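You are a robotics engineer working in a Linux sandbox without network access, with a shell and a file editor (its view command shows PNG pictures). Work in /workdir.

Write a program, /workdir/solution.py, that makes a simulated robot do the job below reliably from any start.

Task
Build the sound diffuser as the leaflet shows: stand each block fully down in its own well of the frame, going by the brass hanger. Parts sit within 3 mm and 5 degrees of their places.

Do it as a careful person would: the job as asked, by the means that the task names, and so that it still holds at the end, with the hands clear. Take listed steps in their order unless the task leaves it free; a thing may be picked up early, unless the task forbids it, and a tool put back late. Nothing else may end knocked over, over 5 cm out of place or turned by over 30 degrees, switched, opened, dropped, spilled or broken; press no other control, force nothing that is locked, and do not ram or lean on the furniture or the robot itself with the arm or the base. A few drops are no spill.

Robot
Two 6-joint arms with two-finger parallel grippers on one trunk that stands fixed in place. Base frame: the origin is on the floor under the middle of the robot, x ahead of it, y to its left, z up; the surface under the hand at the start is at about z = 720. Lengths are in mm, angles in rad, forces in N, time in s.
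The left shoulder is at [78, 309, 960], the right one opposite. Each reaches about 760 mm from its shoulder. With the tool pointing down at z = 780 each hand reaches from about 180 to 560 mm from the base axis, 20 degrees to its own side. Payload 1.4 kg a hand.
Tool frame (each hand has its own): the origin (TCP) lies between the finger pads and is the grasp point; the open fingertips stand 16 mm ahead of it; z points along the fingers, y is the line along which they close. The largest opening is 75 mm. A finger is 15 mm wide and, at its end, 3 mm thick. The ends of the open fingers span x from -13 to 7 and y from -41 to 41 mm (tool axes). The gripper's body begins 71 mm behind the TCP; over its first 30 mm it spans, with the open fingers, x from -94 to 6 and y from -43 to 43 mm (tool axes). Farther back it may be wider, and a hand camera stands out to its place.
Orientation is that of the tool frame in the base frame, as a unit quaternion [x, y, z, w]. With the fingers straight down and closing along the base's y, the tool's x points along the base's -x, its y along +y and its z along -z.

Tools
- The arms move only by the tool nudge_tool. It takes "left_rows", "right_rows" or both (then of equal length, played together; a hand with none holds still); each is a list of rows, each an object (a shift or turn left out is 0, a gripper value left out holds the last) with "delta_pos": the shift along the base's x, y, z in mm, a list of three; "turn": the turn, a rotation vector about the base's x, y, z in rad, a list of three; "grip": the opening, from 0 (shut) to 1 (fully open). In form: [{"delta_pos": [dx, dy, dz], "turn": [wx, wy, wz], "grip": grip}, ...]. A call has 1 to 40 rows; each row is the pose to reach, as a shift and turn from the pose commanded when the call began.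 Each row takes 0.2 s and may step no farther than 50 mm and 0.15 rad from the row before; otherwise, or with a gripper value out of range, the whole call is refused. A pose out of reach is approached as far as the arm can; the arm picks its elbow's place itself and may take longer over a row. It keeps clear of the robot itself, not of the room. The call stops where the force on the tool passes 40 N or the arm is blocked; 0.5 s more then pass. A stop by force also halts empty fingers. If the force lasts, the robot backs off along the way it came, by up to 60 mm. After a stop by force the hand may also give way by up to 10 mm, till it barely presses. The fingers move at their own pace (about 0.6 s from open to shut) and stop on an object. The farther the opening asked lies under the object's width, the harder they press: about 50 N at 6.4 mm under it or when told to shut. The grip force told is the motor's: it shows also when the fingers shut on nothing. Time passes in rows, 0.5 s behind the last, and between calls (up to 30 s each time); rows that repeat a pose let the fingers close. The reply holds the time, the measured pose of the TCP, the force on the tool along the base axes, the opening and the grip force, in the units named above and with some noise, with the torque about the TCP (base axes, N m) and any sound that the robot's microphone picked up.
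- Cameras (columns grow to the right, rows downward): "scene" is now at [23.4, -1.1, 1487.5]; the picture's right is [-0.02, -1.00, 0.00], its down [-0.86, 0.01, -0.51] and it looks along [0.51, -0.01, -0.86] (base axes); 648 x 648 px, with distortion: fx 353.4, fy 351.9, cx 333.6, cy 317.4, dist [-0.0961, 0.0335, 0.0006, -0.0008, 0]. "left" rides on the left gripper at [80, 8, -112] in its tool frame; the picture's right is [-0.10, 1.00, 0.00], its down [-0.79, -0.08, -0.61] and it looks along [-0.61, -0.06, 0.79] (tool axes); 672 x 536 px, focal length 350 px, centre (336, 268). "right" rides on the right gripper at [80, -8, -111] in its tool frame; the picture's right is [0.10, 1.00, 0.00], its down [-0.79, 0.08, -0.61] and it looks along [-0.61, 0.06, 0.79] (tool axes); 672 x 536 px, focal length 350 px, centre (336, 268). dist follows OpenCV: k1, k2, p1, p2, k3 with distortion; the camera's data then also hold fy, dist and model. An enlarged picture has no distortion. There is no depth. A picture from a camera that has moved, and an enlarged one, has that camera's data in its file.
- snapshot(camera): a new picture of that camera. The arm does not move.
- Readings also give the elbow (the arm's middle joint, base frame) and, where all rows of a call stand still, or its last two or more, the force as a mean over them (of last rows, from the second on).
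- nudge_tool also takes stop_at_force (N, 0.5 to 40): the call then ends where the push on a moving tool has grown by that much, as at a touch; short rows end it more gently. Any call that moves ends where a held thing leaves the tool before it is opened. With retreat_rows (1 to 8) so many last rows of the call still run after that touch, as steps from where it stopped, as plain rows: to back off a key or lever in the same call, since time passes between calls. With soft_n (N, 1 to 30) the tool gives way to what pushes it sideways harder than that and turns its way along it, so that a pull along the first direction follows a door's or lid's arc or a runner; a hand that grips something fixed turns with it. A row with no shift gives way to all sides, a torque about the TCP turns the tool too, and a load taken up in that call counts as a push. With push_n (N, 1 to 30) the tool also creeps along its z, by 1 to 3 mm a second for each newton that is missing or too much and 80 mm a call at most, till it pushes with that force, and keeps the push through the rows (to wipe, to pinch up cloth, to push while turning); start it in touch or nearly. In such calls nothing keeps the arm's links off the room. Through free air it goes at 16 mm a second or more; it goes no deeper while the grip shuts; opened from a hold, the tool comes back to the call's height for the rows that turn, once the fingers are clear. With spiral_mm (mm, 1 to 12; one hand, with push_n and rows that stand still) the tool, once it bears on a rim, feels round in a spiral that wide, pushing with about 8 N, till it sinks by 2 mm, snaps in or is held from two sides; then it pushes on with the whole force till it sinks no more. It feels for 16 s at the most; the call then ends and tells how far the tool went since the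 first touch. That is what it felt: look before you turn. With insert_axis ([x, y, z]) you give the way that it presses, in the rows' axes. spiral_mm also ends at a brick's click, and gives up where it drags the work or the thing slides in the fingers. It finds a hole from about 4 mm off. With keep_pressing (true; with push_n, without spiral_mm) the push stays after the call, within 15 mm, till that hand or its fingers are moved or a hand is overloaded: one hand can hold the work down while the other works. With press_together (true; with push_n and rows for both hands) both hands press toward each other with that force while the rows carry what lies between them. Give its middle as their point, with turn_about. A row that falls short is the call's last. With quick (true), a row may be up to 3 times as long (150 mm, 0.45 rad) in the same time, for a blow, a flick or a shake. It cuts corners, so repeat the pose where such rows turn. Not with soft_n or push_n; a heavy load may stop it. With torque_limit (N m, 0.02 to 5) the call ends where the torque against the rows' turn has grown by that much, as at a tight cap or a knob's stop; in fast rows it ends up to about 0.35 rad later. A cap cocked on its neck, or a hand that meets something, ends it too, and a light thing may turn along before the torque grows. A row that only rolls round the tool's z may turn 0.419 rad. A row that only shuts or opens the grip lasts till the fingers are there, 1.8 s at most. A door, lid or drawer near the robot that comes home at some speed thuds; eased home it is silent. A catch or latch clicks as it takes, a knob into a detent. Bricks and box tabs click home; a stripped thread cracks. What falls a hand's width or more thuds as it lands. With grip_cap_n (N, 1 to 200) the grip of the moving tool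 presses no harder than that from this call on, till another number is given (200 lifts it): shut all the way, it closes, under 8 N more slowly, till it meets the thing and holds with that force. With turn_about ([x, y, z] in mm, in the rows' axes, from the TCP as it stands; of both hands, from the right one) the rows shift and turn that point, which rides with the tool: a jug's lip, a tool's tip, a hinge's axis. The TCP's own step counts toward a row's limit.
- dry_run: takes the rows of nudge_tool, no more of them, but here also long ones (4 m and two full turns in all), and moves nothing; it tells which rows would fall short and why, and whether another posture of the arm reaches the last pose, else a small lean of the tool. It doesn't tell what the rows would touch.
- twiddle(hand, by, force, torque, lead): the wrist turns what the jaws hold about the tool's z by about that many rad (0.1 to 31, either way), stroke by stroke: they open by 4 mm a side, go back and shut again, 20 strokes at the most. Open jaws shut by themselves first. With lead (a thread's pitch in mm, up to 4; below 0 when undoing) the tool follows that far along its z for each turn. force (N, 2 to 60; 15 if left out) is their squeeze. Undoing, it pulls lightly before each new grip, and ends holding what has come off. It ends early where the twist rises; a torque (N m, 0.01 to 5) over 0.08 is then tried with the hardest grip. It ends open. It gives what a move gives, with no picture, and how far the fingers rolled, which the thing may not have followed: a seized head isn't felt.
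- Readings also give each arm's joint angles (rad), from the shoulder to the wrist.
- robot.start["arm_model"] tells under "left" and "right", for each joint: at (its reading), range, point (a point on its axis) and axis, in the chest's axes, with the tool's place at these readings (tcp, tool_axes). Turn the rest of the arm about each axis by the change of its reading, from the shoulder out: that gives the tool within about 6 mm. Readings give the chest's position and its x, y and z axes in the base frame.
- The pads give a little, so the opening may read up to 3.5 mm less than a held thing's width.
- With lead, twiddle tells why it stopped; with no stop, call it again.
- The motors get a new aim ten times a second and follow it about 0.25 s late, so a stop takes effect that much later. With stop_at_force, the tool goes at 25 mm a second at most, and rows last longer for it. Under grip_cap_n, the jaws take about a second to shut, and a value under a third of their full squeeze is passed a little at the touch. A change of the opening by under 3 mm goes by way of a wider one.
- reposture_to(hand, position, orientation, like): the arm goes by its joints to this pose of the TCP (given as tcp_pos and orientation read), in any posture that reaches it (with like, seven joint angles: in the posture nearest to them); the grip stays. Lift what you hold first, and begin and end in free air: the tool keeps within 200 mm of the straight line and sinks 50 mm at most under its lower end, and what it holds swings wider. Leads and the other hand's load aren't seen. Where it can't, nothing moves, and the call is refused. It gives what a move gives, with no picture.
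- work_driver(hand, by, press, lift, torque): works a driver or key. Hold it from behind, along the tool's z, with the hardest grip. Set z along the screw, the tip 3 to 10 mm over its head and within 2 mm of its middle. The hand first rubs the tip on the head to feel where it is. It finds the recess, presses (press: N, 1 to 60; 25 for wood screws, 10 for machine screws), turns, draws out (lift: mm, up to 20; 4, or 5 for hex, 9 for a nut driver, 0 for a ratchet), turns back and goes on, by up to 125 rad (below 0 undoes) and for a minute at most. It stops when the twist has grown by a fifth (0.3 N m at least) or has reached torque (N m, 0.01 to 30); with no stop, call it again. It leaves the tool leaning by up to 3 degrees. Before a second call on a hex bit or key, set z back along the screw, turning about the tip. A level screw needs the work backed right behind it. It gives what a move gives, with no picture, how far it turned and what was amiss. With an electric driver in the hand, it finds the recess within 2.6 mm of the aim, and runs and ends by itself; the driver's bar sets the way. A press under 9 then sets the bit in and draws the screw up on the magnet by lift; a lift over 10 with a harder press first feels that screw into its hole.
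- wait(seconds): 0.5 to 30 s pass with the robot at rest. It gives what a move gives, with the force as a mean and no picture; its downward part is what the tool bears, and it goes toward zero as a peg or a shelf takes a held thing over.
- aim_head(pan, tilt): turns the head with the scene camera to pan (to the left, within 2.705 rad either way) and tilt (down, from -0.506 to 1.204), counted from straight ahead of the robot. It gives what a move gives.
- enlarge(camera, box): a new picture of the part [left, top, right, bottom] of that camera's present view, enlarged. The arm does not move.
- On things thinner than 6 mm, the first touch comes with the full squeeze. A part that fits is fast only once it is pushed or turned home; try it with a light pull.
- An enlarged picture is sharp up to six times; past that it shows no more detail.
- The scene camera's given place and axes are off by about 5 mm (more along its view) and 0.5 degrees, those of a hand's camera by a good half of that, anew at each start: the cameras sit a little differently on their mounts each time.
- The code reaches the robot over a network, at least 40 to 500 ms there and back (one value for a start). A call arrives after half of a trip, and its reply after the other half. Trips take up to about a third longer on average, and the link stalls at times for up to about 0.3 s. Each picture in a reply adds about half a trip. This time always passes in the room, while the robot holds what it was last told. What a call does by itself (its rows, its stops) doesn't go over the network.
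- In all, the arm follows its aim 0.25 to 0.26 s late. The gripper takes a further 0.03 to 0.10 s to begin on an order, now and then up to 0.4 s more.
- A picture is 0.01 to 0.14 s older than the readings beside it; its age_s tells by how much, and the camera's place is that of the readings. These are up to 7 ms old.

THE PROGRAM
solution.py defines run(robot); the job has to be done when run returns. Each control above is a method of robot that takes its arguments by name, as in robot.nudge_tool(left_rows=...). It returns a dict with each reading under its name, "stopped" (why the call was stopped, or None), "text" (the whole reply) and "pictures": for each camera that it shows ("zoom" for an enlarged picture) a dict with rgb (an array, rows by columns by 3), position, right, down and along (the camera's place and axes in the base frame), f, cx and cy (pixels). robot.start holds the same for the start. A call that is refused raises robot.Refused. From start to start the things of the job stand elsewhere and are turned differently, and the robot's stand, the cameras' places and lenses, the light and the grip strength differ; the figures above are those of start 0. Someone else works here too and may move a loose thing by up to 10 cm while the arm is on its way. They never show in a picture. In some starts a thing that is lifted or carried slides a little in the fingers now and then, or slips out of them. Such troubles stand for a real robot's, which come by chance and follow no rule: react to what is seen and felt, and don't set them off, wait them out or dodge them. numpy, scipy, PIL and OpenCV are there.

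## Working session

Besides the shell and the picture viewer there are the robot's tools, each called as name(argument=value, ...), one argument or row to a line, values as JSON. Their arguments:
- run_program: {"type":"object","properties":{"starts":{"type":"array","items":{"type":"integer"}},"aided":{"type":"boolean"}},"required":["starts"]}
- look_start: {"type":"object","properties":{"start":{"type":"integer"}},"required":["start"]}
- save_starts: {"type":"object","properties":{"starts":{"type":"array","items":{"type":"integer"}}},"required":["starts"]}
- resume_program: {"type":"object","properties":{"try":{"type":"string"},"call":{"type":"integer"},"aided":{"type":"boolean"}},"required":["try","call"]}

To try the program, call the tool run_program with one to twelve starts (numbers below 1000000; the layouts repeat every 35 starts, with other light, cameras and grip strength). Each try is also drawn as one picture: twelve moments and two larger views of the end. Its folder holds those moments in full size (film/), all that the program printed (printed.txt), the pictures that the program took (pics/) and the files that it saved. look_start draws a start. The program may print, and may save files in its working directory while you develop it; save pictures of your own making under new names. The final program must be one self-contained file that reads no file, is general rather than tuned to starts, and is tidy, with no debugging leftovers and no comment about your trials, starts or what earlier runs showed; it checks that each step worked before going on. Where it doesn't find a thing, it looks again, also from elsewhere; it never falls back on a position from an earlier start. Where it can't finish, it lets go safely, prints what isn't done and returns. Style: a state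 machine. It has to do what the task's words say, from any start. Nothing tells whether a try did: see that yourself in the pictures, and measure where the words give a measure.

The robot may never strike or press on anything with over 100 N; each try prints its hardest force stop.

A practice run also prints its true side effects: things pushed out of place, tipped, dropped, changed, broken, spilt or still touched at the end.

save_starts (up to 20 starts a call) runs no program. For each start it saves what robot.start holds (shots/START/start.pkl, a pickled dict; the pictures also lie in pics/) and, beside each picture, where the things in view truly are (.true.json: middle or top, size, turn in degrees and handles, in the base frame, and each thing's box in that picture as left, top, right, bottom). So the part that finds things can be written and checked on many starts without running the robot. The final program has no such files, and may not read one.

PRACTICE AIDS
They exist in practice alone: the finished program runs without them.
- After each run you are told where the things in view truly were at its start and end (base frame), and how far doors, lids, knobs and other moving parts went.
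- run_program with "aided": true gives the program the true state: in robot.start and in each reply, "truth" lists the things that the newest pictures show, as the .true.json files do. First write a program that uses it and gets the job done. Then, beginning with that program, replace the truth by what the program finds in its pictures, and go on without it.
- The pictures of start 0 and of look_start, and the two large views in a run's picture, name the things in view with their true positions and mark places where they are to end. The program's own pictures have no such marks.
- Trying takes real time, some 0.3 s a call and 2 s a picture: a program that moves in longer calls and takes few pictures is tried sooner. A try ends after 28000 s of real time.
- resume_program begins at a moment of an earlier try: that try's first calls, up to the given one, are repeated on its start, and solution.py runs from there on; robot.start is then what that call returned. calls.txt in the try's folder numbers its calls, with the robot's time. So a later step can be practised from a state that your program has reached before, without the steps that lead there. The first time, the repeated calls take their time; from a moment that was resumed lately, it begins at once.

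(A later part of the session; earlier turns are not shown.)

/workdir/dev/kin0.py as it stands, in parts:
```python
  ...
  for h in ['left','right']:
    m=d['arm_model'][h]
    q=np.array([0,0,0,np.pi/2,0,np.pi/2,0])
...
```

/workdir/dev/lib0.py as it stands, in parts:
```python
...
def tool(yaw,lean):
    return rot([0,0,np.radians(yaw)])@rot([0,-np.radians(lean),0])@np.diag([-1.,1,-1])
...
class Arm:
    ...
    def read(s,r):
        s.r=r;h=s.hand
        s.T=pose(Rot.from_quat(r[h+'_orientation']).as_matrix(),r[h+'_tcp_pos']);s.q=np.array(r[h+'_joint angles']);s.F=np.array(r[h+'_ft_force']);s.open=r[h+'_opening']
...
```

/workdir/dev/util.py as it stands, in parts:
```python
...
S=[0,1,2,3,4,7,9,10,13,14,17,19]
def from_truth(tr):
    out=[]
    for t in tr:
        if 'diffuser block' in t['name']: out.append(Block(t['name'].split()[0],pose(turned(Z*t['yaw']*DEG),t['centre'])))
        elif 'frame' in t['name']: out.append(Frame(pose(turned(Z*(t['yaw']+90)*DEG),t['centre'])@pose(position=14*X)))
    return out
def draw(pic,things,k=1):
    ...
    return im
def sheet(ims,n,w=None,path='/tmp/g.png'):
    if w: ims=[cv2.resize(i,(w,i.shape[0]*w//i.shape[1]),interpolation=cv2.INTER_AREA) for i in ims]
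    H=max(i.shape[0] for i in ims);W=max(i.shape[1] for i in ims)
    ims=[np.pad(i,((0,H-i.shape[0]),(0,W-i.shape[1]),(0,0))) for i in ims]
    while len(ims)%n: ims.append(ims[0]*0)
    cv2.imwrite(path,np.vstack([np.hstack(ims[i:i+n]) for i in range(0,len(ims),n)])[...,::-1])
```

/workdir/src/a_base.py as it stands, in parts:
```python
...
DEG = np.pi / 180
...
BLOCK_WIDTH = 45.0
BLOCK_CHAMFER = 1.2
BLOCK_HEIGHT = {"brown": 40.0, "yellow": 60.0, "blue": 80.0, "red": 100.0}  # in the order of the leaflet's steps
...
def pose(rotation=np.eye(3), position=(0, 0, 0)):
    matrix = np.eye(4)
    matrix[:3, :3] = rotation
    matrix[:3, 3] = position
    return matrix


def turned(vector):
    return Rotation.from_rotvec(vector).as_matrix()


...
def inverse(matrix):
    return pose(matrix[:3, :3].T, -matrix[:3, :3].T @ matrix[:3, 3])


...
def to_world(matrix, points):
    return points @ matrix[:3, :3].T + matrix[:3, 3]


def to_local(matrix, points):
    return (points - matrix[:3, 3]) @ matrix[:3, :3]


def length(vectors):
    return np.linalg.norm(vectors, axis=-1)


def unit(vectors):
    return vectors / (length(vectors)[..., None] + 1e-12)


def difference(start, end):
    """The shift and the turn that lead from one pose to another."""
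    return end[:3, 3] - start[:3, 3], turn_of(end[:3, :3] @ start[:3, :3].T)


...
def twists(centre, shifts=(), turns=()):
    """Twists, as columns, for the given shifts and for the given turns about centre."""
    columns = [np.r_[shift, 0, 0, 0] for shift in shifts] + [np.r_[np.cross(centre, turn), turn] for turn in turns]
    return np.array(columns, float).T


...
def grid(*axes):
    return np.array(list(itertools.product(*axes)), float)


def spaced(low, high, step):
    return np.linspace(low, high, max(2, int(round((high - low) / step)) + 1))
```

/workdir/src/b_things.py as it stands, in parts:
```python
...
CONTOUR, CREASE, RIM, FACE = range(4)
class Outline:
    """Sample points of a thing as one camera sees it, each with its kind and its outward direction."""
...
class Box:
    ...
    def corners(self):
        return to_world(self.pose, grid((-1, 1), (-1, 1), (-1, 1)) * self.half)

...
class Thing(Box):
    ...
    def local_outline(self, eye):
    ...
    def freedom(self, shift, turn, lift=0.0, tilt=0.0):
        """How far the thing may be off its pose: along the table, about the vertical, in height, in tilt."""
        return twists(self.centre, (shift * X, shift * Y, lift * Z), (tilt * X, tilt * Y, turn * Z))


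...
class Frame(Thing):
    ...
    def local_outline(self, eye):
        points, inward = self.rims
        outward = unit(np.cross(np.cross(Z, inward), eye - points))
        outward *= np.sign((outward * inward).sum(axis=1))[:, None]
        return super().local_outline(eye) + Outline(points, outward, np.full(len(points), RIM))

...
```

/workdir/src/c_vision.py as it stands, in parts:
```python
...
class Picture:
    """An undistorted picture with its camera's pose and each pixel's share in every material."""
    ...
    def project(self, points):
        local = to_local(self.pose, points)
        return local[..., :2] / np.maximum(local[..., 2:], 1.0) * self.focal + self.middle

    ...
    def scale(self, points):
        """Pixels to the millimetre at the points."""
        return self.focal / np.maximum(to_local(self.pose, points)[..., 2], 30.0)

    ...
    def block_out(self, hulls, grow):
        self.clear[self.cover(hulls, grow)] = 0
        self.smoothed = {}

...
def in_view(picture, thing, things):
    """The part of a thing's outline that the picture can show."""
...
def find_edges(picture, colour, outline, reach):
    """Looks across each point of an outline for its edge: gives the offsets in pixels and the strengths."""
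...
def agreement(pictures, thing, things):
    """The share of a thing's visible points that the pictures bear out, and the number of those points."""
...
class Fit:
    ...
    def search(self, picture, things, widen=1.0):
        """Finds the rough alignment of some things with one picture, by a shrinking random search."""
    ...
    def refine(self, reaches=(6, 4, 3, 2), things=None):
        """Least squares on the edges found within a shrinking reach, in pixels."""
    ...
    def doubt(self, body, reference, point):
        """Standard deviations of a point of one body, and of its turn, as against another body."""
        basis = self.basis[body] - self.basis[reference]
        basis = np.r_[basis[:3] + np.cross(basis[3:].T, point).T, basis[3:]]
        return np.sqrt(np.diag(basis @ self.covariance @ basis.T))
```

```bash
cd /workdir; cat > src/d_robot.py <<'E'


# ---------------------------------------------------------------- model of the robot

SIDE = {"left": 1, "right": -1}
FULL_OPENING = 75.0
UPPER_ARM, FOREARM, FOREARM_BEND, WRIST_LINK = 264.0, 252.2, 0.2402, 74.0
SHOULDER_OFFSET = 20.0
WRIST_IN_TOOL = np.array([-44.0, 0.0, -166.3])
# A finger from its tip to its root, in tool axes: z, x of its back edge, thickness.
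FINGER = np.array([(16, -4, 2.4), (12, -9, 3.0), (2, -16.8, 4.9), (-12, -28.3, 7.4), (-17, -33, 8.9),
                   (-37, -56, 17.4), (-45, -76, 21), (-50, -96, 23), (-64, -96, 24)])
FINGER_FRONT = 6.4


def finger_section(z):
    """The x of a finger's back edge and its thickness at z."""
    return (np.interp(-z, -FINGER[:, 0], FINGER[:, k]) for k in (1, 2))


def tool_axes(heading, lean):
    """The tool pointing down, leant forward about its closing line, with forward at the heading."""
    return turned(heading * Z) @ turned(-lean * Y) @ np.diag([-1.0, 1.0, -1.0])


class Gripper:
    """The shape of a hand, in its tool frame."""

    def __init__(self, side):
        self.parts = [Box(pose(position=centre), size) for centre, size in (
            ((-45, 0, -75), (102, 92, 26)), ((-54, 0, -140), (80, 60, 110)),
            ((30, 5 * side, -122), (100, 16, 10)), ((87, 8 * side, -122), (30, 24, 30)))]
        finger = []
        for z in np.r_[16:-20:-4, -20:-65:-7]:
            back, thickness = finger_section(z)
            finger += [(x, y, z) for x in spaced(back, FINGER_FRONT, 6 if z > -20 else 12) for y in (0, thickness)]
        self.finger = np.array(finger)
        body = []
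        for part in self.parts:
            points = grid(*(spaced(-half, half, 15) for half in part.half))
            body.append(part.centre + points[np.isclose(np.abs(points), part.half).any(axis=1)])
        self.body = np.concatenate(body)

    def fingers(self, opening):
        finger = self.finger + opening / 2 * Y
        return np.r_[finger, finger * (1, -1, 1)]

    def points(self, opening):
        return np.r_[self.fingers(opening), self.body]

    def hulls(self, opening):
        hulls = [part.corners() for part in self.parts]
        for sign, rows in itertools.product((-1, 1), (FINGER[:5], FINGER[4:6], FINGER[5:])):
            hulls.append(np.array([(x, sign * (opening / 2 + y), z) for z, back, thickness in rows
                                   for x in (back, FINGER_FRONT) for y in (0, thickness)]))
        return hulls


class Fingertips:
    """The open fingers' silhouette in their own camera."""

    colour = "dark"

    def __init__(self, opening):
        self.pose = np.eye(4)
        z = np.arange(13.0, -26.0, -1.0)
        back, thickness = finger_section(z)
        outer = np.c_[np.full_like(z, FINGER_FRONT), opening / 2 + thickness, z]
        inner = np.c_[back, np.full_like(z, opening / 2), z][z > -8]
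        end = np.array([(FINGER_FRONT - 1, opening / 2 + y, FINGER[0, 0]) for y in (0.9, 1.2, 1.5)])
        points = np.r_[outer, inner, end]
        outward = np.repeat([Y, -Y, X], [len(outer), len(inner), len(end)], axis=0)
        along = np.concatenate([np.gradient(part, axis=0) for part in (outer, inner, end)])
        self.points, self.outward, self.along = (np.r_[a, a * (1, -1, 1)] for a in (points, outward, along))

    def outline(self, eye):
        outward = unit(np.cross(self.along, eye - self.points))
        outward *= np.sign((outward * self.outward).sum(axis=1))[:, None]
        return Outline(self.points, outward, np.full(len(outward), CONTOUR))


class Linkage:
    """An arm's kinematics: a turret, three parallel joints, a swivel and a roll."""

    def __init__(self, hand, start):
        model = start["arm_model"][hand]
        self.side = SIDE[hand]
        self.base = np.array(start["chest position"]) + (*model["point"][0][:2], 0)
        self.limits = np.delete(model["range"], 2, axis=0)

    def solve(self, tool):
        """The joint angles for a tool pose, with a point and the axis of each joint."""
        wrist = to_world(tool, WRIST_IN_TOOL)
        azimuth = np.arctan2(wrist[1] - self.base[1], wrist[0] - self.base[0])
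        out, across = np.array([np.cos(azimuth), np.sin(azimuth), 0]), np.array([-np.sin(azimuth), np.cos(azimuth), 0])
        local = np.array([out, across, Z]) @ tool[:3, :3]
        pitch, swivel = np.arctan2(-local[2, 2], local[0, 2]), np.arcsin(np.clip(local[1, 2], -1, 1))
        shoulder = self.base + SHOULDER_OFFSET * out
        knuckle = wrist - WRIST_LINK * (np.cos(pitch) * out - np.sin(pitch) * Z)
        span = length(knuckle - shoulder)
        at_shoulder, at_elbow = np.arccos(np.clip([(UPPER_ARM ** 2 + span ** 2 - FOREARM ** 2) / (2 * UPPER_ARM * span),
                                                   (UPPER_ARM ** 2 + FOREARM ** 2 - span ** 2) / (2 * UPPER_ARM * FOREARM)],
                                                  -1, 1))
        lift = np.arctan2((knuckle - shoulder) @ out, knuckle[2] - shoulder[2]) - at_shoulder
        bend = np.pi - at_elbow + FOREARM_BEND
        elbow = shoulder + UPPER_ARM * (np.sin(lift) * out + np.cos(lift) * Z)
        angles = np.array([-self.side * azimuth, lift, bend, pitch - lift - bend + np.pi / 2,
                           np.pi / 2 + self.side * swivel, -self.side * np.arctan2(local[1, 0], local[1, 1])])
        axes = [-self.side * Z, across, across, across,
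                self.side * (np.sin(pitch) * out + np.cos(pitch) * Z), -self.side * tool[:3, 2]]
        return angles, np.array([self.base, shoulder, elbow, knuckle, wrist, wrist]), np.array(axes)

    def room(self, tool):
        """The least angle that a joint has left at a tool pose; a straight elbow counts as an end."""
        angles = self.solve(tool)[0]
        return min((angles - self.limits[:, 0]).min(), (self.limits[:, 1] - angles).min(),
                   0.35 * (angles[2] - FOREARM_BEND) - 0.03)

    def jacobian(self, tool):
        """The twist of the tool for each joint, as columns."""
        _, points, axes = self.solve(tool)
        return np.c_[np.cross(points, axes), axes].T

    def hulls(self, tool):
        _, points, axes = self.solve(tool)
        ends = [*points[1:5], points[4] + 85 * self.side * axes[4]]
        ball = 40 * unit(grid((-1, 0, 1), (-1, 0, 1), (-1, 0, 1)))
        return [np.r_[a + ball, b + ball] for a, b in zip(ends, ends[1:])]


def find_mount(picture, mount, opening):
    """Corrects a hand camera's pose in its tool frame by where it sees the fingers; None if it cannot tell."""
    tips = Fingertips(opening)
    picture.pose = mount
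    light = picture.rgb.mean(axis=2)
    top = int(picture.project(tips.points)[:, 1].min())
    backdrop = np.median(light[max(top - 80, 0):max(top - 20, 10)])
    best = None, 0.75
    for level in (0.55, 0.7, 0.85):
        picture.pose, picture.smoothed = mount, {}
        picture.shares["dark"] = np.clip(0.5 + 6 * (level - light / backdrop), 0, 1)
        fit = Fit([picture], [tips], [([picture], twists(picture.centre, (mount[:3, :3] * (4, 4, 6)).T))])
        fit.search(picture, [tips])
        fit.refine()
        share = agreement([picture], tips, [tips])[0]
        if share > best[1]:
            best = picture.pose, share
    return best[0]
E
cat > dev/t4.py <<'E'
exec(open('/workdir/dev/util.py').read())
M={};D=[]
for s in S:
    d=pickle.load(open(f'runs/005_start{s}/log.pkl','rb'))
    for hand in SIDE:
        o=[];g=[]
        for h in d['hand']:
            if h['hand']!=hand:continue
            p=Picture(h['pic']);m0=inverse(h['T'])@p.pose;m=find_mount(p,m0,75);g.append(m0[:3,3])
            if m is not None:o.append(m[:3,3]);mm=m
        med=np.median(o,0);M[s,hand]=pose(mm[:3,:3],med);D.append(med-np.mean(g,0))
        print(s,hand,len(o),'/',len(g),med,np.std(o,0),D[-1],np.std(g,0))
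print(np.mean(D,0),np.std(D,0))
pickle.dump(M,open('dev/mounts.pkl','wb'))
E
python3 dev/t4.py
```

```text
0 left 5 / 5 [  79.33    8.89 -112.82] [0.14 0.11 0.15] [-1.12  1.98 -1.05] [0.59 0.24 0.25]
0 right 7 / 7 [  83.33   -4.61 -114.37] [0.08 0.07 0.14] [ 3.32  2.6  -3.81] [0.2  0.11 0.09]
1 left 4 / 5 [  80.6     6.2  -110.77] [0.05 0.08 0.09] [ 1.42 -1.43  0.85] [0.26 0.32 0.17]
1 right 7 / 7 [  81.78  -10.18 -111.6 ] [0.06 0.05 0.17] [ 0.84 -2.41 -0.77] [0.26 0.29 0.14]
2 left 5 / 5 [  76.86    8.84 -111.14] [0.29 0.24 0.13] [-2.38  0.91  0.49] [0.4  0.49 0.52]
2 right 7 / 7 [  76.4    -6.45 -109.53] [0.09 0.07 0.17] [-4.39  1.58  1.12] [0.25 0.16 0.12]
3 left 5 / 5 [  76.46    4.5  -109.02] [0.07 0.14 0.07] [-2.4  -3.52  2.28] [0.13 0.17 0.25]
3 right 6 / 7 [  76.28   -6.24 -110.4 ] [0.09 0.08 0.18] [-4.64  2.11  0.3 ] [0.36 0.23 0.25]
4 left 5 / 5 [  78.8     7.66 -110.36] [0.16 0.3  0.15] [-1.45 -1.56  1.63] [0.19 0.21 0.2 ]
4 right 7 / 7 [  86.13   -7.41 -113.8 ] [0.14 0.2  0.14] [ 5.87  1.11 -3.36] [0.26 0.22 0.26]
7 left 5 / 5 [  81.13    7.61 -111.53] [0.07 0.24 0.08] [ 1.11 -1.37  0.27] [0.16 0.13 0.11]
7 right 7 / 7 [  83.65   -9.73 -114.89] [0.07 0.15 0.08] [ 3.74 -1.32 -4.59] [0.26 0.1  0.1 ]
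9 left 5 / 5 [  72.95    8.23 -107.75] [0.13 0.42 0.13] [-8.28  0.2   4.25] [0.14 0.21 0.16]
9 right 7 / 7 [  83.12   -6.8  -111.76] [0.11 0.11 0.14] [ 3.46  0.81 -1.46] [0.21 0.19 0.18]
10 left 5 / 5 [  79.22    5.58 -115.66] [0.14 0.23 0.29] [ 0.25 -2.09 -4.15] [0.28 0.32 0.38]
10 right 7 / 7 [  81.3    -6.27 -110.6 ] [0.11 0.24 0.23] [0.21 1.55 0.06] [0.2  0.16 0.12]
13 left 5 / 5 [  78.66    7.57 -110.  ] [1.82 0.71 3.14] [-2.11  0.08  2.02] [0.09 0.26 0.18]
13 right 7 / 7 [  80.3    -6.43 -110.51] [0.06 0.14 0.29] [0.46 1.03 0.17] [0.22 0.19 0.17]
14 left 5 / 5 [  79.6     6.87 -115.58] [0.2  0.1  0.13] [ 0.78 -1.69 -3.92] [0.6  0.28 0.26]
14 right 7 / 7 [  80.06   -5.04 -111.66] [0.11 0.13 0.22] [-0.89  3.39 -1.21] [0.41 0.17 0.08]
17 left 4 / 4 [  80.34    5.77 -109.18] [0.08 0.2  0.08] [ 1.   -2.42  2.29] [0.25 0.35 0.05]
17 right 8 / 8 [  84.95   -8.56 -116.36] [0.1  0.2  0.17] [ 4.   -0.39 -5.63] [0.43 0.14 0.43]
19 left 5 / 5 [  75.14    7.61 -108.97] [0.17 0.13 0.16] [-4.66 -1.08  2.82] [0.24 0.15 0.12]
19 right 7 / 7 [  79.53   -8.67 -105.85] [0.09 0.13 0.13] [-0.6  -0.53  4.79] [0.22 0.13 0.18]
[-0.27 -0.1  -0.28] [3.18 1.78 2.76]
```

```bash
cd /workdir; cat > dev/t1.py <<'E'
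exec(open('/workdir/dev/util.py').read())
M=pickle.load(open('dev/mounts.pkl','rb'));G={h:Gripper(SIDE[h]) for h in SIDE}
res=[];ims=[];R={}
def stats(p,th,tag):
    for t in th:
        o=in_view(p,t,th);o=o[o.kinds!=FACE]
        if len(o)<10:continue
        off,st=find_edges(p,t.colour,o,3);mm=off/p.scale(o.points);l=to_local(t.pose,o.points)
        lev=np.where(l[:,2]>t.half[2]-2,'top',np.where(l[:,2]<2-t.half[2],'bot','side'))
        for k,lv,m,s_,ll,ow in zip(o.kinds,lev,mm,st,l,o.outward):
            if s_>.15:R.setdefault((tag,t.colour,int(k),str(lv) if k!=RIM else (round(float(max(abs(v) for v in ll[:2] if abs(abs(abs(v)%50.5-25.25)-2)<.01)),1),'near' if ow[2]>0 else 'far')),[]).append(m)
def handfit(s,h,th):
    p=Picture(h['pic']);m=M[s,h['hand']];Tr=h['T'];p.pose=Tr@m
    p.block_out([to_world(Tr,x) for x in G[h['hand']].hulls(75)[:2]+G[h['hand']].hulls(75)[4:]],3)
    cam=twists(to_world(Tr,np.array([-44,0,-100.])),8*np.eye(3),2.5*DEG*np.eye(3))
    f=Fit([p],th,[([p],cam)]);f.search(p,th);f.refine()
    st={t:t.pose for t in th}
    f=Fit([p],th,[([p],cam)]+[([t],t.freedom(.3,.3*DEG)) for t in th[1:]]);f.refine((2,2))
    ag=np.array([agreement([p],t,th) for t in th]);q=(ag[:,0]@ag[:,1])/max(1,ag[:,1].sum())
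    T=p.pose@inverse(m)
    if q>.8:stats(p,th,'hand')
    if q<.75:ims.append(draw(p,th))
    for t in th:t.pose=st[t]
    return dict(s=s,hand=h['hand'],name=h['name'],q=h['q'],T=Tr,true=T,ok=q,n=ag[:,1].sum(),cmd=h['cmd'],doubt=f.doubt(p,th[0],T[:3,3]))
if __name__=='__main__':
  for s in S:
    d=pickle.load(open(f'runs/005_start{s}/log.pkl','rb'))
    th=from_truth(d['truth']);P=[Picture(t) for t in d['tiles']];T0=P[0].pose
    cam=twists(P[0].centre,10*np.eye(3),0.6*DEG*np.eye(3))
    f=Fit(P,th,[(P,cam)]);f.search(P[1],th);f.refine()
    f=Fit(P,th,[(P,cam)]+[([t],t.freedom(.4,.4*DEG)) for t in th]);f.refine((3,2,2))
    for p in P:stats(p,th,'scene')
    sh,tu=difference(T0,P[0].pose)
    r=[handfit(s,h,th) for h in d['hand']];res+=r
    print(s,'cam',sh@T0[:3,:3],tu@T0[:3,:3]/DEG,'%.2f'%agreement(P,th[0],th)[0],np.array([x['ok'] for x in r]))
    if s==0:
        L=pickle.load(open('runs/006_start0/log.pkl','rb'))
        pickle.dump([handfit(0,h,th) for h in L[3:53]],open('dev/steps.pkl','wb'))
  pickle.dump(res,open('dev/armfit.pkl','wb'))
  for k in sorted(R,key=str):
      if k[0]=='hand':
        k2=('scene',)+k[1:];print(k[1:],len(R[k]),'%.2f +- %.2f'%(np.median(R[k]),np.std(R[k])),'| scene %.2f'%np.median(R.get(k2,[0])))
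  if ims:sheet(ims[:12],4,448)
E
python3 dev/t1.py
```

```text
0 cam [ -4.24  -2.   -11.52] [ 0.02 -0.01 -0.08] 0.91 [0.96 0.92 0.97 0.94 0.95 0.99 0.92 0.97 0.94 0.96 1.   1.  ]
1 cam [-0.36 -2.56 -9.38] [ 0.29 -0.33 -0.53] 0.96 [0.99 0.93 0.89 0.9  0.97 0.98 0.94 0.98 0.92 0.97 0.99 0.97]
2 cam [ 0.65  0.83 -5.81] [ 0.18 -0.31  0.32] 0.89 [0.99 0.86 0.95 0.93 0.94 0.98 0.92 0.92 0.81 0.95 0.93 0.89]
3 cam [ 1.23  5.22 -8.24] [0.06 0.05 0.44] 0.89 [0.99 0.91 0.87 0.93 0.93 0.98 0.95 0.97 0.87 0.98 0.99 0.95]
4 cam [-0.86 -2.53 -1.8 ] [0.1  0.16 0.29] 0.94 [0.98 0.88 0.92 0.96 0.95 0.91 0.95 0.97 0.92 0.98 1.   0.97]
7 cam [ -0.54  -0.52 -13.36] [-0.04  0.09 -0.47] 0.93 [0.97 0.93 0.87 0.9  0.95 0.99 0.96 0.94 0.91 0.98 0.99 0.99]
9 cam [0.88 0.16 8.32] [ 0.17  0.54 -0.09] 0.96 [0.98 0.92 0.9  0.94 0.97 0.96 0.91 0.95 0.9  0.96 1.   0.96]
10 cam [-0.85  1.67 -4.04] [-0.27 -0.26  0.13] 0.95 [0.95 0.83 0.89 0.95 0.97 0.93 0.87 0.88 0.94 0.97 0.93 0.89]
13 cam [-2.56  4.36 -0.84] [0.41 0.53 0.11] 0.90 [0.98 0.91 0.94 0.92 0.95 0.97 0.91 0.93 0.82 0.96 0.98 0.93]
14 cam [ -0.52   2.63 -10.19] [0.32 0.09 0.46] 0.87 [0.94 0.93 0.92 0.97 0.92 0.91 0.98 0.97 0.97 0.95 0.98 0.98]
17 cam [ 4.01 -0.02  6.95] [ 0.1  -0.03 -0.43] 0.93 [0.91 0.9  0.93 0.93 0.92 0.94 0.9  0.89 0.95 1.   0.99 0.94]
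19 cam [ 0.83  0.29 -5.06] [-0.56  0.33  0.02] 0.87 [0.99 0.86 0.88 0.86 0.97 0.98 0.87 0.92 0.9  0.94 0.99 1.  ]
('blue', 0, 'bot') 1264 -0.35 +- 0.57 | scene -0.57
('blue', 0, 'side') 3083 -0.22 +- 0.45 | scene -0.35
('blue', 0, 'top') 2070 -0.01 +- 0.30 | scene -0.04
('blue', 1, 'side') 915 -0.28 +- 0.56 | scene -0.24
('blue', 1, 'top') 1345 -0.11 +- 0.49 | scene -0.09
('brown', 0, 'bot') 993 -0.34 +- 0.56 | scene -0.29
('brown', 0, 'side') 1281 -0.31 +- 0.48 | scene -0.38
('brown', 0, 'top') 1519 -0.09 +- 0.38 | scene -0.16
('brown', 1, 'side') 165 0.08 +- 0.67 | scene -0.08
('brown', 1, 'top') 770 -0.08 +- 0.49 | scene -0.24
('red', 0, 'bot') 3350 -0.35 +- 0.40 | scene -0.55
('red', 0, 'side') 10323 -0.27 +- 0.44 | scene -0.28
('red', 0, 'top') 4966 -0.03 +- 0.29 | scene -0.07
('red', 1, 'side') 3227 -0.13 +- 0.51 | scene 0.02
('red', 1, 'top') 3234 -0.16 +- 0.29 | scene -0.15
('wood', 0, 'bot') 3528 -1.11 +- 0.91 | scene -1.56
('wood', 0, 'side') 1007 -0.23 +- 0.43 | scene -0.33
('wood', 0, 'top') 8674 -0.02 +- 0.23 | scene -0.08
('wood', 1, 'side') 298 -0.09 +- 0.57 | scene -0.34
('wood', 1, 'top') 4009 -0.01 +- 0.15 | scene -0.07
('wood', 2, (23.2, 'far')) 3382 0.05 +- 0.19 | scene 0.02
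('wood', 2, (23.2, 'near')) 2248 0.07 +- 0.18 | scene 0.02
('wood', 2, (23.3, 'far')) 3812 0.03 +- 0.18 | scene 0.02
('wood', 2, (23.3, 'near')) 2293 0.06 +- 0.17 | scene 0.04
('wood', 2, (27.2, 'far')) 1940 -0.07 +- 0.17 | scene -0.14
('wood', 2, (27.2, 'near')) 3179 -0.06 +- 0.18 | scene -0.12
('wood', 2, (27.3, 'far')) 2586 -0.06 +- 0.18 | scene -0.13
('wood', 2, (27.3, 'near')) 4015 -0.04 +- 0.17 | scene -0.12
('wood', 2, (73.7, 'far')) 1383 0.17 +- 0.19 | scene 0.14
('wood', 2, (73.7, 'near')) 621 0.10 +- 0.18 | scene 0.08
('wood', 2, (73.8, 'far')) 5635 0.09 +- 0.19 | scene 0.15
('wood', 2, (73.8, 'near')) 3150 0.07 +- 0.17 | scene 0.12
('yellow', 0, 'bot') 2824 -0.28 +- 0.40 | scene -0.38
('yellow', 0, 'side') 4618 -0.21 +- 0.40 | scene -0.31
('yellow', 0, 'top') 3930 -0.09 +- 0.30 | scene -0.29
('yellow', 1, 'side') 1451 -0.33 +- 0.63 | scene -0.14
('yellow', 1, 'top') 2706 0.03 +- 0.24 | scene -0.00
```

```bash
cd /workdir; python3 - <<'E'
p='src/a_base.py';s=open(p).read()
s=s.replace('BLOCK_CHAMFER = 1.2','BLOCK_CHAMFER = 1.5').replace('50.5','50.4').replace('46.5','46.4');open(p,'w').write(s)
p='src/b_things.py';s=open(p).read()
s=s.replace('''        return super().local_outline(eye) + Outline(points, outward, np.full(len(points), RIM))''','''        box = super().local_outline(eye)
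        above_shadow = box.points[:, 2] > 8 - self.half[2]
        return box[above_shadow] + Outline(points, outward, np.full(len(points), RIM))''');open(p,'w').write(s)
p='dev/t1.py';s=open(p).read()
s=s.replace("str(lv) if k!=RIM else (round(float(max(abs(v) for v in ll[:2] if abs(abs(abs(v)%50.5-25.25)-2)<.01)),1),'near' if ow[2]>0 else 'far')","str(lv)").replace("(tag,t.colour,","(tag,t.colour=='wood',").replace("    print(s,'cam'","    if 0:print(s,'cam'");open(p,'w').write(s)
E
python3 dev/t1.py
cat > dev/t5.py <<'E'
exec(open('/workdir/dev/util.py').read())
st=pickle.load(open('shots/0/start.pkl','rb'));K={h:Linkage(h,st) for h in SIDE}
def dq(r):
    k=K[r['hand']];return k.solve(r['T'])[0],(k.solve(r['true'])[0]-k.solve(r['T'])[0])/DEG,(k.solve(r['T'])[0]-k.solve(r['cmd'])[0])/DEG
if __name__=='__main__':
  for r in pickle.load(open('dev/steps.pkl','rb'))[::2]:
    a,b,c=dq(r);sh,tu=difference(r['T'],r['true']);print(r['name'].ljust(8),b,c,sh,tu/DEG)
  for r in pickle.load(open('dev/armfit.pkl','rb')):
    if r['s'] in (0,1) :a,b,c=dq(r);print(r['s'],r['hand'][0],a,b,r['doubt'][:3].max().round(2))
E
python3 dev/t5.py
```

```text
(False, 0, 'bot') 8378 -0.18 +- 0.41 | scene -0.30
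(False, 0, 'side') 19246 -0.18 +- 0.39 | scene -0.22
(False, 0, 'top') 12450 -0.02 +- 0.30 | scene -0.08
(False, 1, 'side') 5776 -0.15 +- 0.57 | scene -0.05
(False, 1, 'top') 8043 -0.01 +- 0.36 | scene 0.01
(True, 0, 'side') 849 -0.39 +- 0.42 | scene -0.43
(True, 0, 'top') 8665 -0.08 +- 0.24 | scene -0.14
(True, 1, 'side') 268 -0.17 +- 0.49 | scene -0.33
(True, 1, 'top') 3990 -0.10 +- 0.13 | scene -0.15
(True, 2, 'top') 34242 0.01 +- 0.18 | scene -0.02
frame    [ 0.23 -1.98  3.14 -2.62 -0.15 -0.79] [-0.09 -0.39  0.52 -0.55 -0.51 -0.52] [-1.5   1.31  1.52] [ 0.52 -1.32  1.04]
step0+1  [ 0.3  -2.01  3.21 -2.66 -0.16 -0.83] [-0.04 -0.38  0.44 -0.47 -0.49 -0.35] [-1.66  1.81  1.59] [ 0.52 -1.32  1.14]
step0+1  [ 0.36 -2.03  3.26 -2.68 -0.19 -0.86] [ 0.02 -0.16  0.05 -0.4  -0.43 -0.19] [-1.83  2.39  1.64] [ 0.54 -1.3   1.24]
step0-1  [ 0.22 -1.72  2.91 -2.4  -0.22 -0.89] [ 0.02  0.42 -0.46  0.14 -0.43 -0.29] [-1.56  1.36  0.64] [ 0.48 -1.05  1.14]
step0-1  [ 0.12 -1.88  3.25 -2.66 -0.22 -0.8 ] [ 0.    0.72 -0.85  0.85 -0.44 -0.4 ] [-1.54  0.48  0.34] [ 0.54 -1.13  0.95]
step0-1  [ 0.06 -1.87  3.2  -2.71 -0.2  -0.91] [-0.08  0.55 -0.41  0.68 -0.48 -0.36] [-1.13 -0.    0.32] [ 0.53 -1.22  0.99]
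step0-1  [ 0.04 -1.69  2.85 -2.43 -0.22 -0.85] [-0.04  0.42 -0.29  0.59 -0.44 -0.33] [-1.   -0.01  0.49] [ 0.53 -1.12  0.91]
step1+1  [ 0.17 -1.86  2.92 -2.43 -0.19 -0.81] [-0.07 -0.3   0.12 -0.35 -0.45 -0.27] [-1.25  0.93  1.65] [ 0.52 -1.22  1.  ]
step1+1  [ 0.02 -1.96  3.11 -2.6  -0.18 -0.91] [ 0.01 -0.39  0.27 -0.29 -0.48 -0.3 ] [-0.75 -0.26  1.61] [ 0.53 -1.3   0.95]
step1-1  [ 0.11 -1.95  3.11 -2.58 -0.16 -0.91] [ 0.02 -0.08 -0.16 -0.17 -0.47 -0.18] [-1.03  0.31  1.54] [ 0.5  -1.28  1.03]
step1-1  [ 0.38 -1.87  3.09 -2.62 -0.09 -0.87] [ 0.05  0.18 -0.28  0.17 -0.51  0.09] [-1.74  2.23  0.95] [ 0.44 -1.28  1.25]
step1-1  [ 0.37 -1.74  2.99 -2.48 -0.12 -0.79] [ 0.1   0.33 -0.11  0.27 -0.39  0.38] [-2.05  2.16  0.39] [ 0.42 -1.12  1.17]
step1-1  [ 0.36 -1.72  2.92 -2.44 -0.17 -0.78] [ 0.06  0.4  -0.13  0.37 -0.3   0.68] [-1.98  2.27  0.49] [ 0.47 -1.11  1.16]
step1+4  [ 0.02 -1.87  3.01 -2.54 -0.23 -0.78] [-0.08 -0.16  0.38 -0.08 -0.31  0.06] [-0.82 -0.01  1.28] [ 0.58 -1.23  0.83]
step2+1  [ 0.04 -1.93  3.15 -2.66 -0.21 -0.89] [-0.09  0.    0.14 -0.25 -0.32  0.17] [-0.83 -0.03  1.17] [ 0.55 -1.28  0.95]
step2+1  [-0.02 -1.94  3.18 -2.65 -0.27 -0.89] [ 0.03  0.09 -0.08 -0.22 -0.27  0.16] [-0.81 -0.31  1.13] [ 0.59 -1.24  0.91]
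step2-1  [ 0.08 -1.97  3.14 -2.63 -0.19 -0.92] [-0.07  0.05 -0.46  0.42 -0.36  0.19] [-0.92  0.25  1.52] [ 0.53 -1.31  1.03]
step2-1  [ 0.08 -1.72  2.75 -2.29 -0.14 -0.82] [-0.06 -0.25 -0.    0.36 -0.41  0.09] [-0.95  0.12  1.21] [ 0.44 -1.12  0.91]
step2-1  [ 0.14 -1.81  2.85 -2.34 -0.09 -0.76] [-0.1  -0.29  0.06  0.33 -0.41  0.06] [-1.22  0.47  1.47] [ 0.42 -1.18  0.9 ]
step2-1  [ 0.05 -1.89  3.03 -2.49 -0.13 -0.86] [-0.01 -0.28 -0.04  0.43 -0.4   0.14] [-1.06 -0.27  1.36] [ 0.45 -1.23  0.91]
yaw+1    [ 0.06 -1.89  3.04 -2.54 -0.1  -0.68] [-0.04 -0.09  0.11 -0.23 -0.26  0.63] [-0.87 -0.01  1.34] [ 0.47 -1.27  0.75]
yaw+1    [ 0.04 -1.87  3.06 -2.48 -0.13 -0.75] [ 0.05 -0.11  0.09 -0.18  0.07  0.85] [-1.17 -0.34  1.07] [ 0.45 -1.16  0.8 ]
yaw-1    [ 0.12 -1.85  3.05 -2.51 -0.15 -0.91] [ 0.02 -0.12  0.43 -0.25 -0.23 -0.68] [-1.33  0.26  0.97] [ 0.45 -1.18  1.04]
yaw-1    [ 0.18 -1.92  3.13 -2.63 -0.11 -0.83] [ 0.03 -0.07  0.1  -0.16 -0.37 -0.83] [-1.27  0.8   1.11] [ 0.47 -1.29  1.01]
yaw-1    [ 0.2  -1.91  3.15 -2.63 -0.23 -0.96] [ 0.06 -0.05  0.51 -0.21 -0.32 -0.61] [-1.6   1.11  0.96] [ 0.54 -1.22  1.19]
0 l [ 0.38  1.01  0.75  0.92  1.39 -0.37] [ 0.74  1.73 -3.24  2.68  2.04 -3.12] 0.35
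0 l [ 0.18  0.48  1.62  0.88  1.51 -0.35] [ 0.87  0.55 -0.98  1.34  1.76 -2.97] 0.51
0 l [0.13 0.86 0.98 1.12 1.6  0.19] [ 1.02  1.16 -2.36  2.15  1.81 -2.89] 0.51
0 l [0.45 0.65 1.35 0.98 1.6  0.21] [ 0.78  0.99 -1.56  1.54  1.96 -3.14] 0.36
0 l [0.49 1.03 0.67 1.24 1.67 0.47] [ 0.6   1.45 -2.75  2.04  2.18 -3.14] 0.38
0 r [-0.1   0.79  1.09  1.08  1.54 -0.14] [-0.25 -2.15  3.05 -2.35 -0.93 -1.25] 0.38
0 r [0.09 0.09 2.13 0.76 1.61 0.25] [-0.01 -2.08  1.61 -1.19 -0.71 -1.05] 0.43
0 r [ 0.06  0.67  1.32  0.97  1.56 -0.11] [ 0.03 -2.03  2.6  -2.11 -0.44 -1.09] 0.31
0 r [-0.13  0.49  1.61  0.88  1.55 -0.15] [-0.56 -1.71  2.11 -1.82 -0.91 -1.32] 0.41
0 r [0.3  0.56 1.48 0.92 1.61 0.26] [ 0.23 -1.77  2.29 -2.04 -0.37 -0.95] 0.26
0 r [0.37 0.85 0.99 1.12 1.62 0.33] [ 0.29 -2.11  3.39 -2.76 -0.13 -0.93] 0.28
0 r [0.45 0.98 0.76 1.05 1.72 0.39] [ 0.23 -2.46  4.41 -3.18 -0.14 -1.03] 0.42
1 l [0.21 1.04 0.67 1.03 1.96 0.75] [-0.73  3.13 -6.59  5.14 -2.44 -0.69] 1.02
1 l [ 0.51  0.28  1.9   0.79  1.56 -0.07] [-0.85  0.31 -0.35  1.02 -0.97 -0.68] 0.31
1 l [ 0.19  0.45  1.65  0.89  1.47 -0.64] [-0.75  0.22 -0.47  0.99 -1.09 -0.72] 0.35
1 l [0.51 0.59 1.43 0.96 1.64 0.44] [-0.74  0.29 -0.36  0.96 -1.22 -0.73] 0.34
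1 l [0.49 1.04 0.64 1.25 1.66 0.47] [-0.48  0.42 -0.43  0.97 -1.3  -0.78] 0.32
1 r [-0.08  0.9   0.9   1.16  1.53 -0.23] [ 0.48  0.46 -1.11  1.32  1.39  2.07] 0.38
1 r [ 0.26  0.14  2.07  0.77  1.54 -0.16] [ 0.21  0.18 -0.31  0.75  1.52  1.84] 0.35
1 r [ 0.06  0.62  1.39  0.96  1.54 -0.16] [ 0.33  0.33 -0.83  1.23  1.53  2.  ] 0.36
1 r [-0.31  0.14  2.07  0.77  1.55 -0.14] [ 0.35  0.16 -0.43  1.02  1.19  2.16] 0.48
1 r [0.34 0.69 1.28 1.   1.58 0.1 ] [ 0.41  0.43 -0.89  1.22  1.79  1.84] 0.26
1 r [0.41 0.95 0.81 1.14 1.6  0.16] [ 0.41  1.13 -2.26  2.08  1.84  1.87] 0.29
1 r [0.47 1.   0.76 0.91 1.67 0.21] [ 0.35  1.06 -1.91  1.85  1.9   1.71] 0.38
```

```bash
cd /workdir; cat > dev/t6.py <<'E'
exec(open('/workdir/dev/util.py').read())
from scipy.optimize import minimize
from scipy.linalg import block_diag
st=pickle.load(open('shots/0/start.pkl','rb'));K={h:Linkage(h,st) for h in SIDE}
res=[r for r in pickle.load(open('dev/armfit.pkl','rb')) if r['ok']>.8]
def at(B,p): return np.r_[B[:3]+np.cross(B[3:].T,p).T,B[3:]/DEG]
def groups(r):
    k=K[r['hand']];T=r['T'];a,P,A=k.solve(T);J=k.jacobian(T)*DEG;p=T[:3,3]
    g={f'j{i}':J[:,i:i+1] for i in range(6)}
    g['baseshift']=twists(P[0],np.eye(3));g['basetilt']=twists(P[0],(),[X*DEG,Y*DEG])
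    d=unit(np.diff(P[1:5],axis=0))
    g['len']=twists(p,d);g['side']=twists(p,[A[1]])
    g['twist']=np.hstack([twists(P[i+1],(),[d[i]*DEG,np.cross(d[i],A[1])*DEG]) for i in range(3)])
    g['toolshift']=twists(p,T[:3,:3].T);g['toolturn']=twists(p,(),T[:3,:3].T*DEG)
    g['gain']=J*(a-np.array([0,.6,1.3,1,1.57,0]))
    g['sag']=J[:,1:4]*np.array([length((P[4]-P[i])[:2])/400 for i in (1,2,3)])
    n={'n1':J[:,:1],'n234':J[:,1:4],'n56':J[:,4:],'ns':twists(p,np.eye(3))}
    return {k:at(v,p) for k,v in g.items()},{k:at(v,p) for k,v in n.items()}
sets={}
for r in res:
    sh,tu=difference(r['T'],r['true']);g,n=groups(r)
    sets.setdefault((r['s'],r['hand']),[]).append((np.r_[sh,tu/DEG],g,n,np.r_[r['doubt'][:3],r['doubt'][3:]/DEG]))
names=list(g)+list(n);pre=[]
for v in sets.values():
    y=np.concatenate([e[0] for e in v]);Ks=[]
    for k in g:B=np.vstack([e[1][k] for e in v]);Ks.append(B@B.T)
    for k in n:Ks.append(block_diag(*[e[2][k]@e[2][k].T for e in v]))
    pre.append((y,np.array(Ks),np.diag(np.concatenate([e[3] for e in v])**2)))
def nll(x):
    t=0
    for y,Ks,N in pre:
        C=np.tensordot(np.exp(2*x),Ks,1)+N;t+=y@np.linalg.solve(C,y)+np.linalg.slogdet(C)[1]
    return t
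x=minimize(nll,np.zeros(len(names))-.5,method='L-BFGS-B',bounds=[(-5,3)]*len(names)).x
print({k:round(float(v),2) for k,v in zip(names,np.exp(x))})
E={}
for y,Ks,N in pre:
    C=np.tensordot(np.exp(2*x),Ks,1)+N
    for i in range(len(y)//6):
        a=slice(0,6*i);b=slice(6*i,6*i+6)
        E.setdefault(min(i,3),[]).append(y[b]-(C[b,a]@np.linalg.solve(C[a,a],y[a]) if i else 0))
for i in E:print(i,'mean',np.mean(E[i],0),'rms',np.sqrt(np.mean(np.square(E[i]),0)),'max',np.abs(E[i]).max(0))
E
python3 dev/t6.py
```

```text
{'j0': 0.4, 'j1': 0.29, 'j2': 0.01, 'j3': 2.44, 'j4': 1.28, 'j5': 2.68, 'baseshift': 6.14, 'basetilt': 0.51, 'len': 0.99, 'side': 1.63, 'twist': 0.09, 'toolshift': 0.63, 'toolturn': 0.22, 'gain': 0.2, 'sag': 0.28, 'n1': 0.08, 'n234': 0.11, 'n56': 0.05, 'ns': 0.01}
0 mean [-1.17  0.72  2.02 -0.59 -0.37  0.44] rms [2.56 4.05 6.18 1.72 2.75 2.43] max [ 8.17 10.29 25.89  3.47  7.27  6.48]
1 mean [ 0.15  0.31 -0.06  0.03 -0.09  0.1 ] rms [3.26 1.87 3.02 0.49 0.64 0.29] max [14.69  6.13 12.78  1.19  2.58  0.78]
2 mean [-0.18 -0.26 -0.14 -0.05 -0.03  0.02] rms [1.36 1.23 2.67 0.22 0.26 0.18] max [ 6.01  2.61 12.59  0.64  0.99  0.37]
3 mean [-0.01 -0.2  -0.56 -0.05 -0.01 -0.04] rms [0.95 1.03 1.13 0.21 0.24 0.18] max [3.33 2.31 3.36 0.86 1.43 0.81]
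```

```bash
cd /workdir; cat > dev/t7.py <<'E'
exec(open('/workdir/dev/util.py').read())
st=pickle.load(open('shots/0/start.pkl','rb'));K={h:Linkage(h,st) for h in SIDE}
L=pickle.load(open('runs/006_start0/log.pkl','rb'))[3:53]
c=np.array([K['right'].solve(e['cmd'])[0] for e in L])/DEG;q=np.array([np.delete(e['q'],2) for e in L])/DEG
im=np.full((900,1100,3),255,'uint8')
for j in range(6):
    m=c[:,j].mean();k=[50,25,15,25,50,18][j]
    for a,col in ((c,(255,0,0)),(q,(0,0,255))):
        P=np.c_[20+np.arange(len(L))*21,75+150*j-(a[:,j]-m)*k].astype(int);cv2.polylines(im,[P],False,col,1,cv2.LINE_AA)
        for p in P:cv2.circle(im,tuple(p),2,col,-1)
    cv2.putText(im,f'J{j+1} {k}px/deg',(5,150*j+15),0,.5,(0,0,0))
cv2.imwrite('/tmp/g.png',im[...,::-1])
for s in S[:8]:
    d=pickle.load(open(f'runs/005_start{s}/log.pkl','rb'));H=[h for h in d['hand'] if h['hand']=='right']
    c=np.array([K['right'].solve(e['cmd'])[0] for e in H])/DEG;q=np.array([np.delete(e['q'],2) for e in H])/DEG
    lag=((c-q)[1:]*np.sign(np.diff(c,axis=0)));print(s,np.median(lag,0),lag.std(0),(c-q).mean(0))
E
python3 dev/t7.py
```

```text
0 [-0.09  0.24  0.31  0.8   0.39  0.57] [0.07 0.28 0.64 0.42 0.09 0.09] [-0.04  0.3  -0.46  0.24  0.18  0.3 ]
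1 [-0.    0.47  0.47  0.38  0.43  0.58] [0.09 0.61 1.1  0.68 0.17 0.1 ] [-0.02  0.49 -0.83  0.37  0.32  0.41]
2 [0.08 0.38 0.36 0.6  0.49 0.64] [0.11 0.2  0.35 0.26 0.19 0.07] [ 0.09  0.31 -0.4   0.3   0.31  0.42]
3 [ 0.05 -0.15 -1.    0.29  0.45  0.43] [0.1  0.31 0.7  0.88 0.31 0.15] [ 0.03  0.01  0.36 -0.34  0.25  0.03]
4 [0.02 0.19 0.04 0.29 0.45 0.57] [0.12 0.26 0.47 0.36 0.16 0.1 ] [ 0.08  0.04 -0.16  0.11  0.28  0.1 ]
7 [0.01 0.48 0.5  0.75 0.27 0.48] [0.19 0.18 0.32 0.25 0.17 0.24] [-0.09  0.13 -0.09  0.03  0.19  0.04]
9 [0.04 0.33 0.11 0.57 0.47 0.61] [0.09 0.29 0.64 0.44 0.18 0.29] [-0.06  0.05 -0.01 -0.16  0.26  0.35]
10 [-0.14  0.19  0.28  0.32  0.51  0.57] [0.1  0.27 0.44 0.46 0.17 0.25] [-0.02  0.05  0.08 -0.18  0.33  0.52]
```

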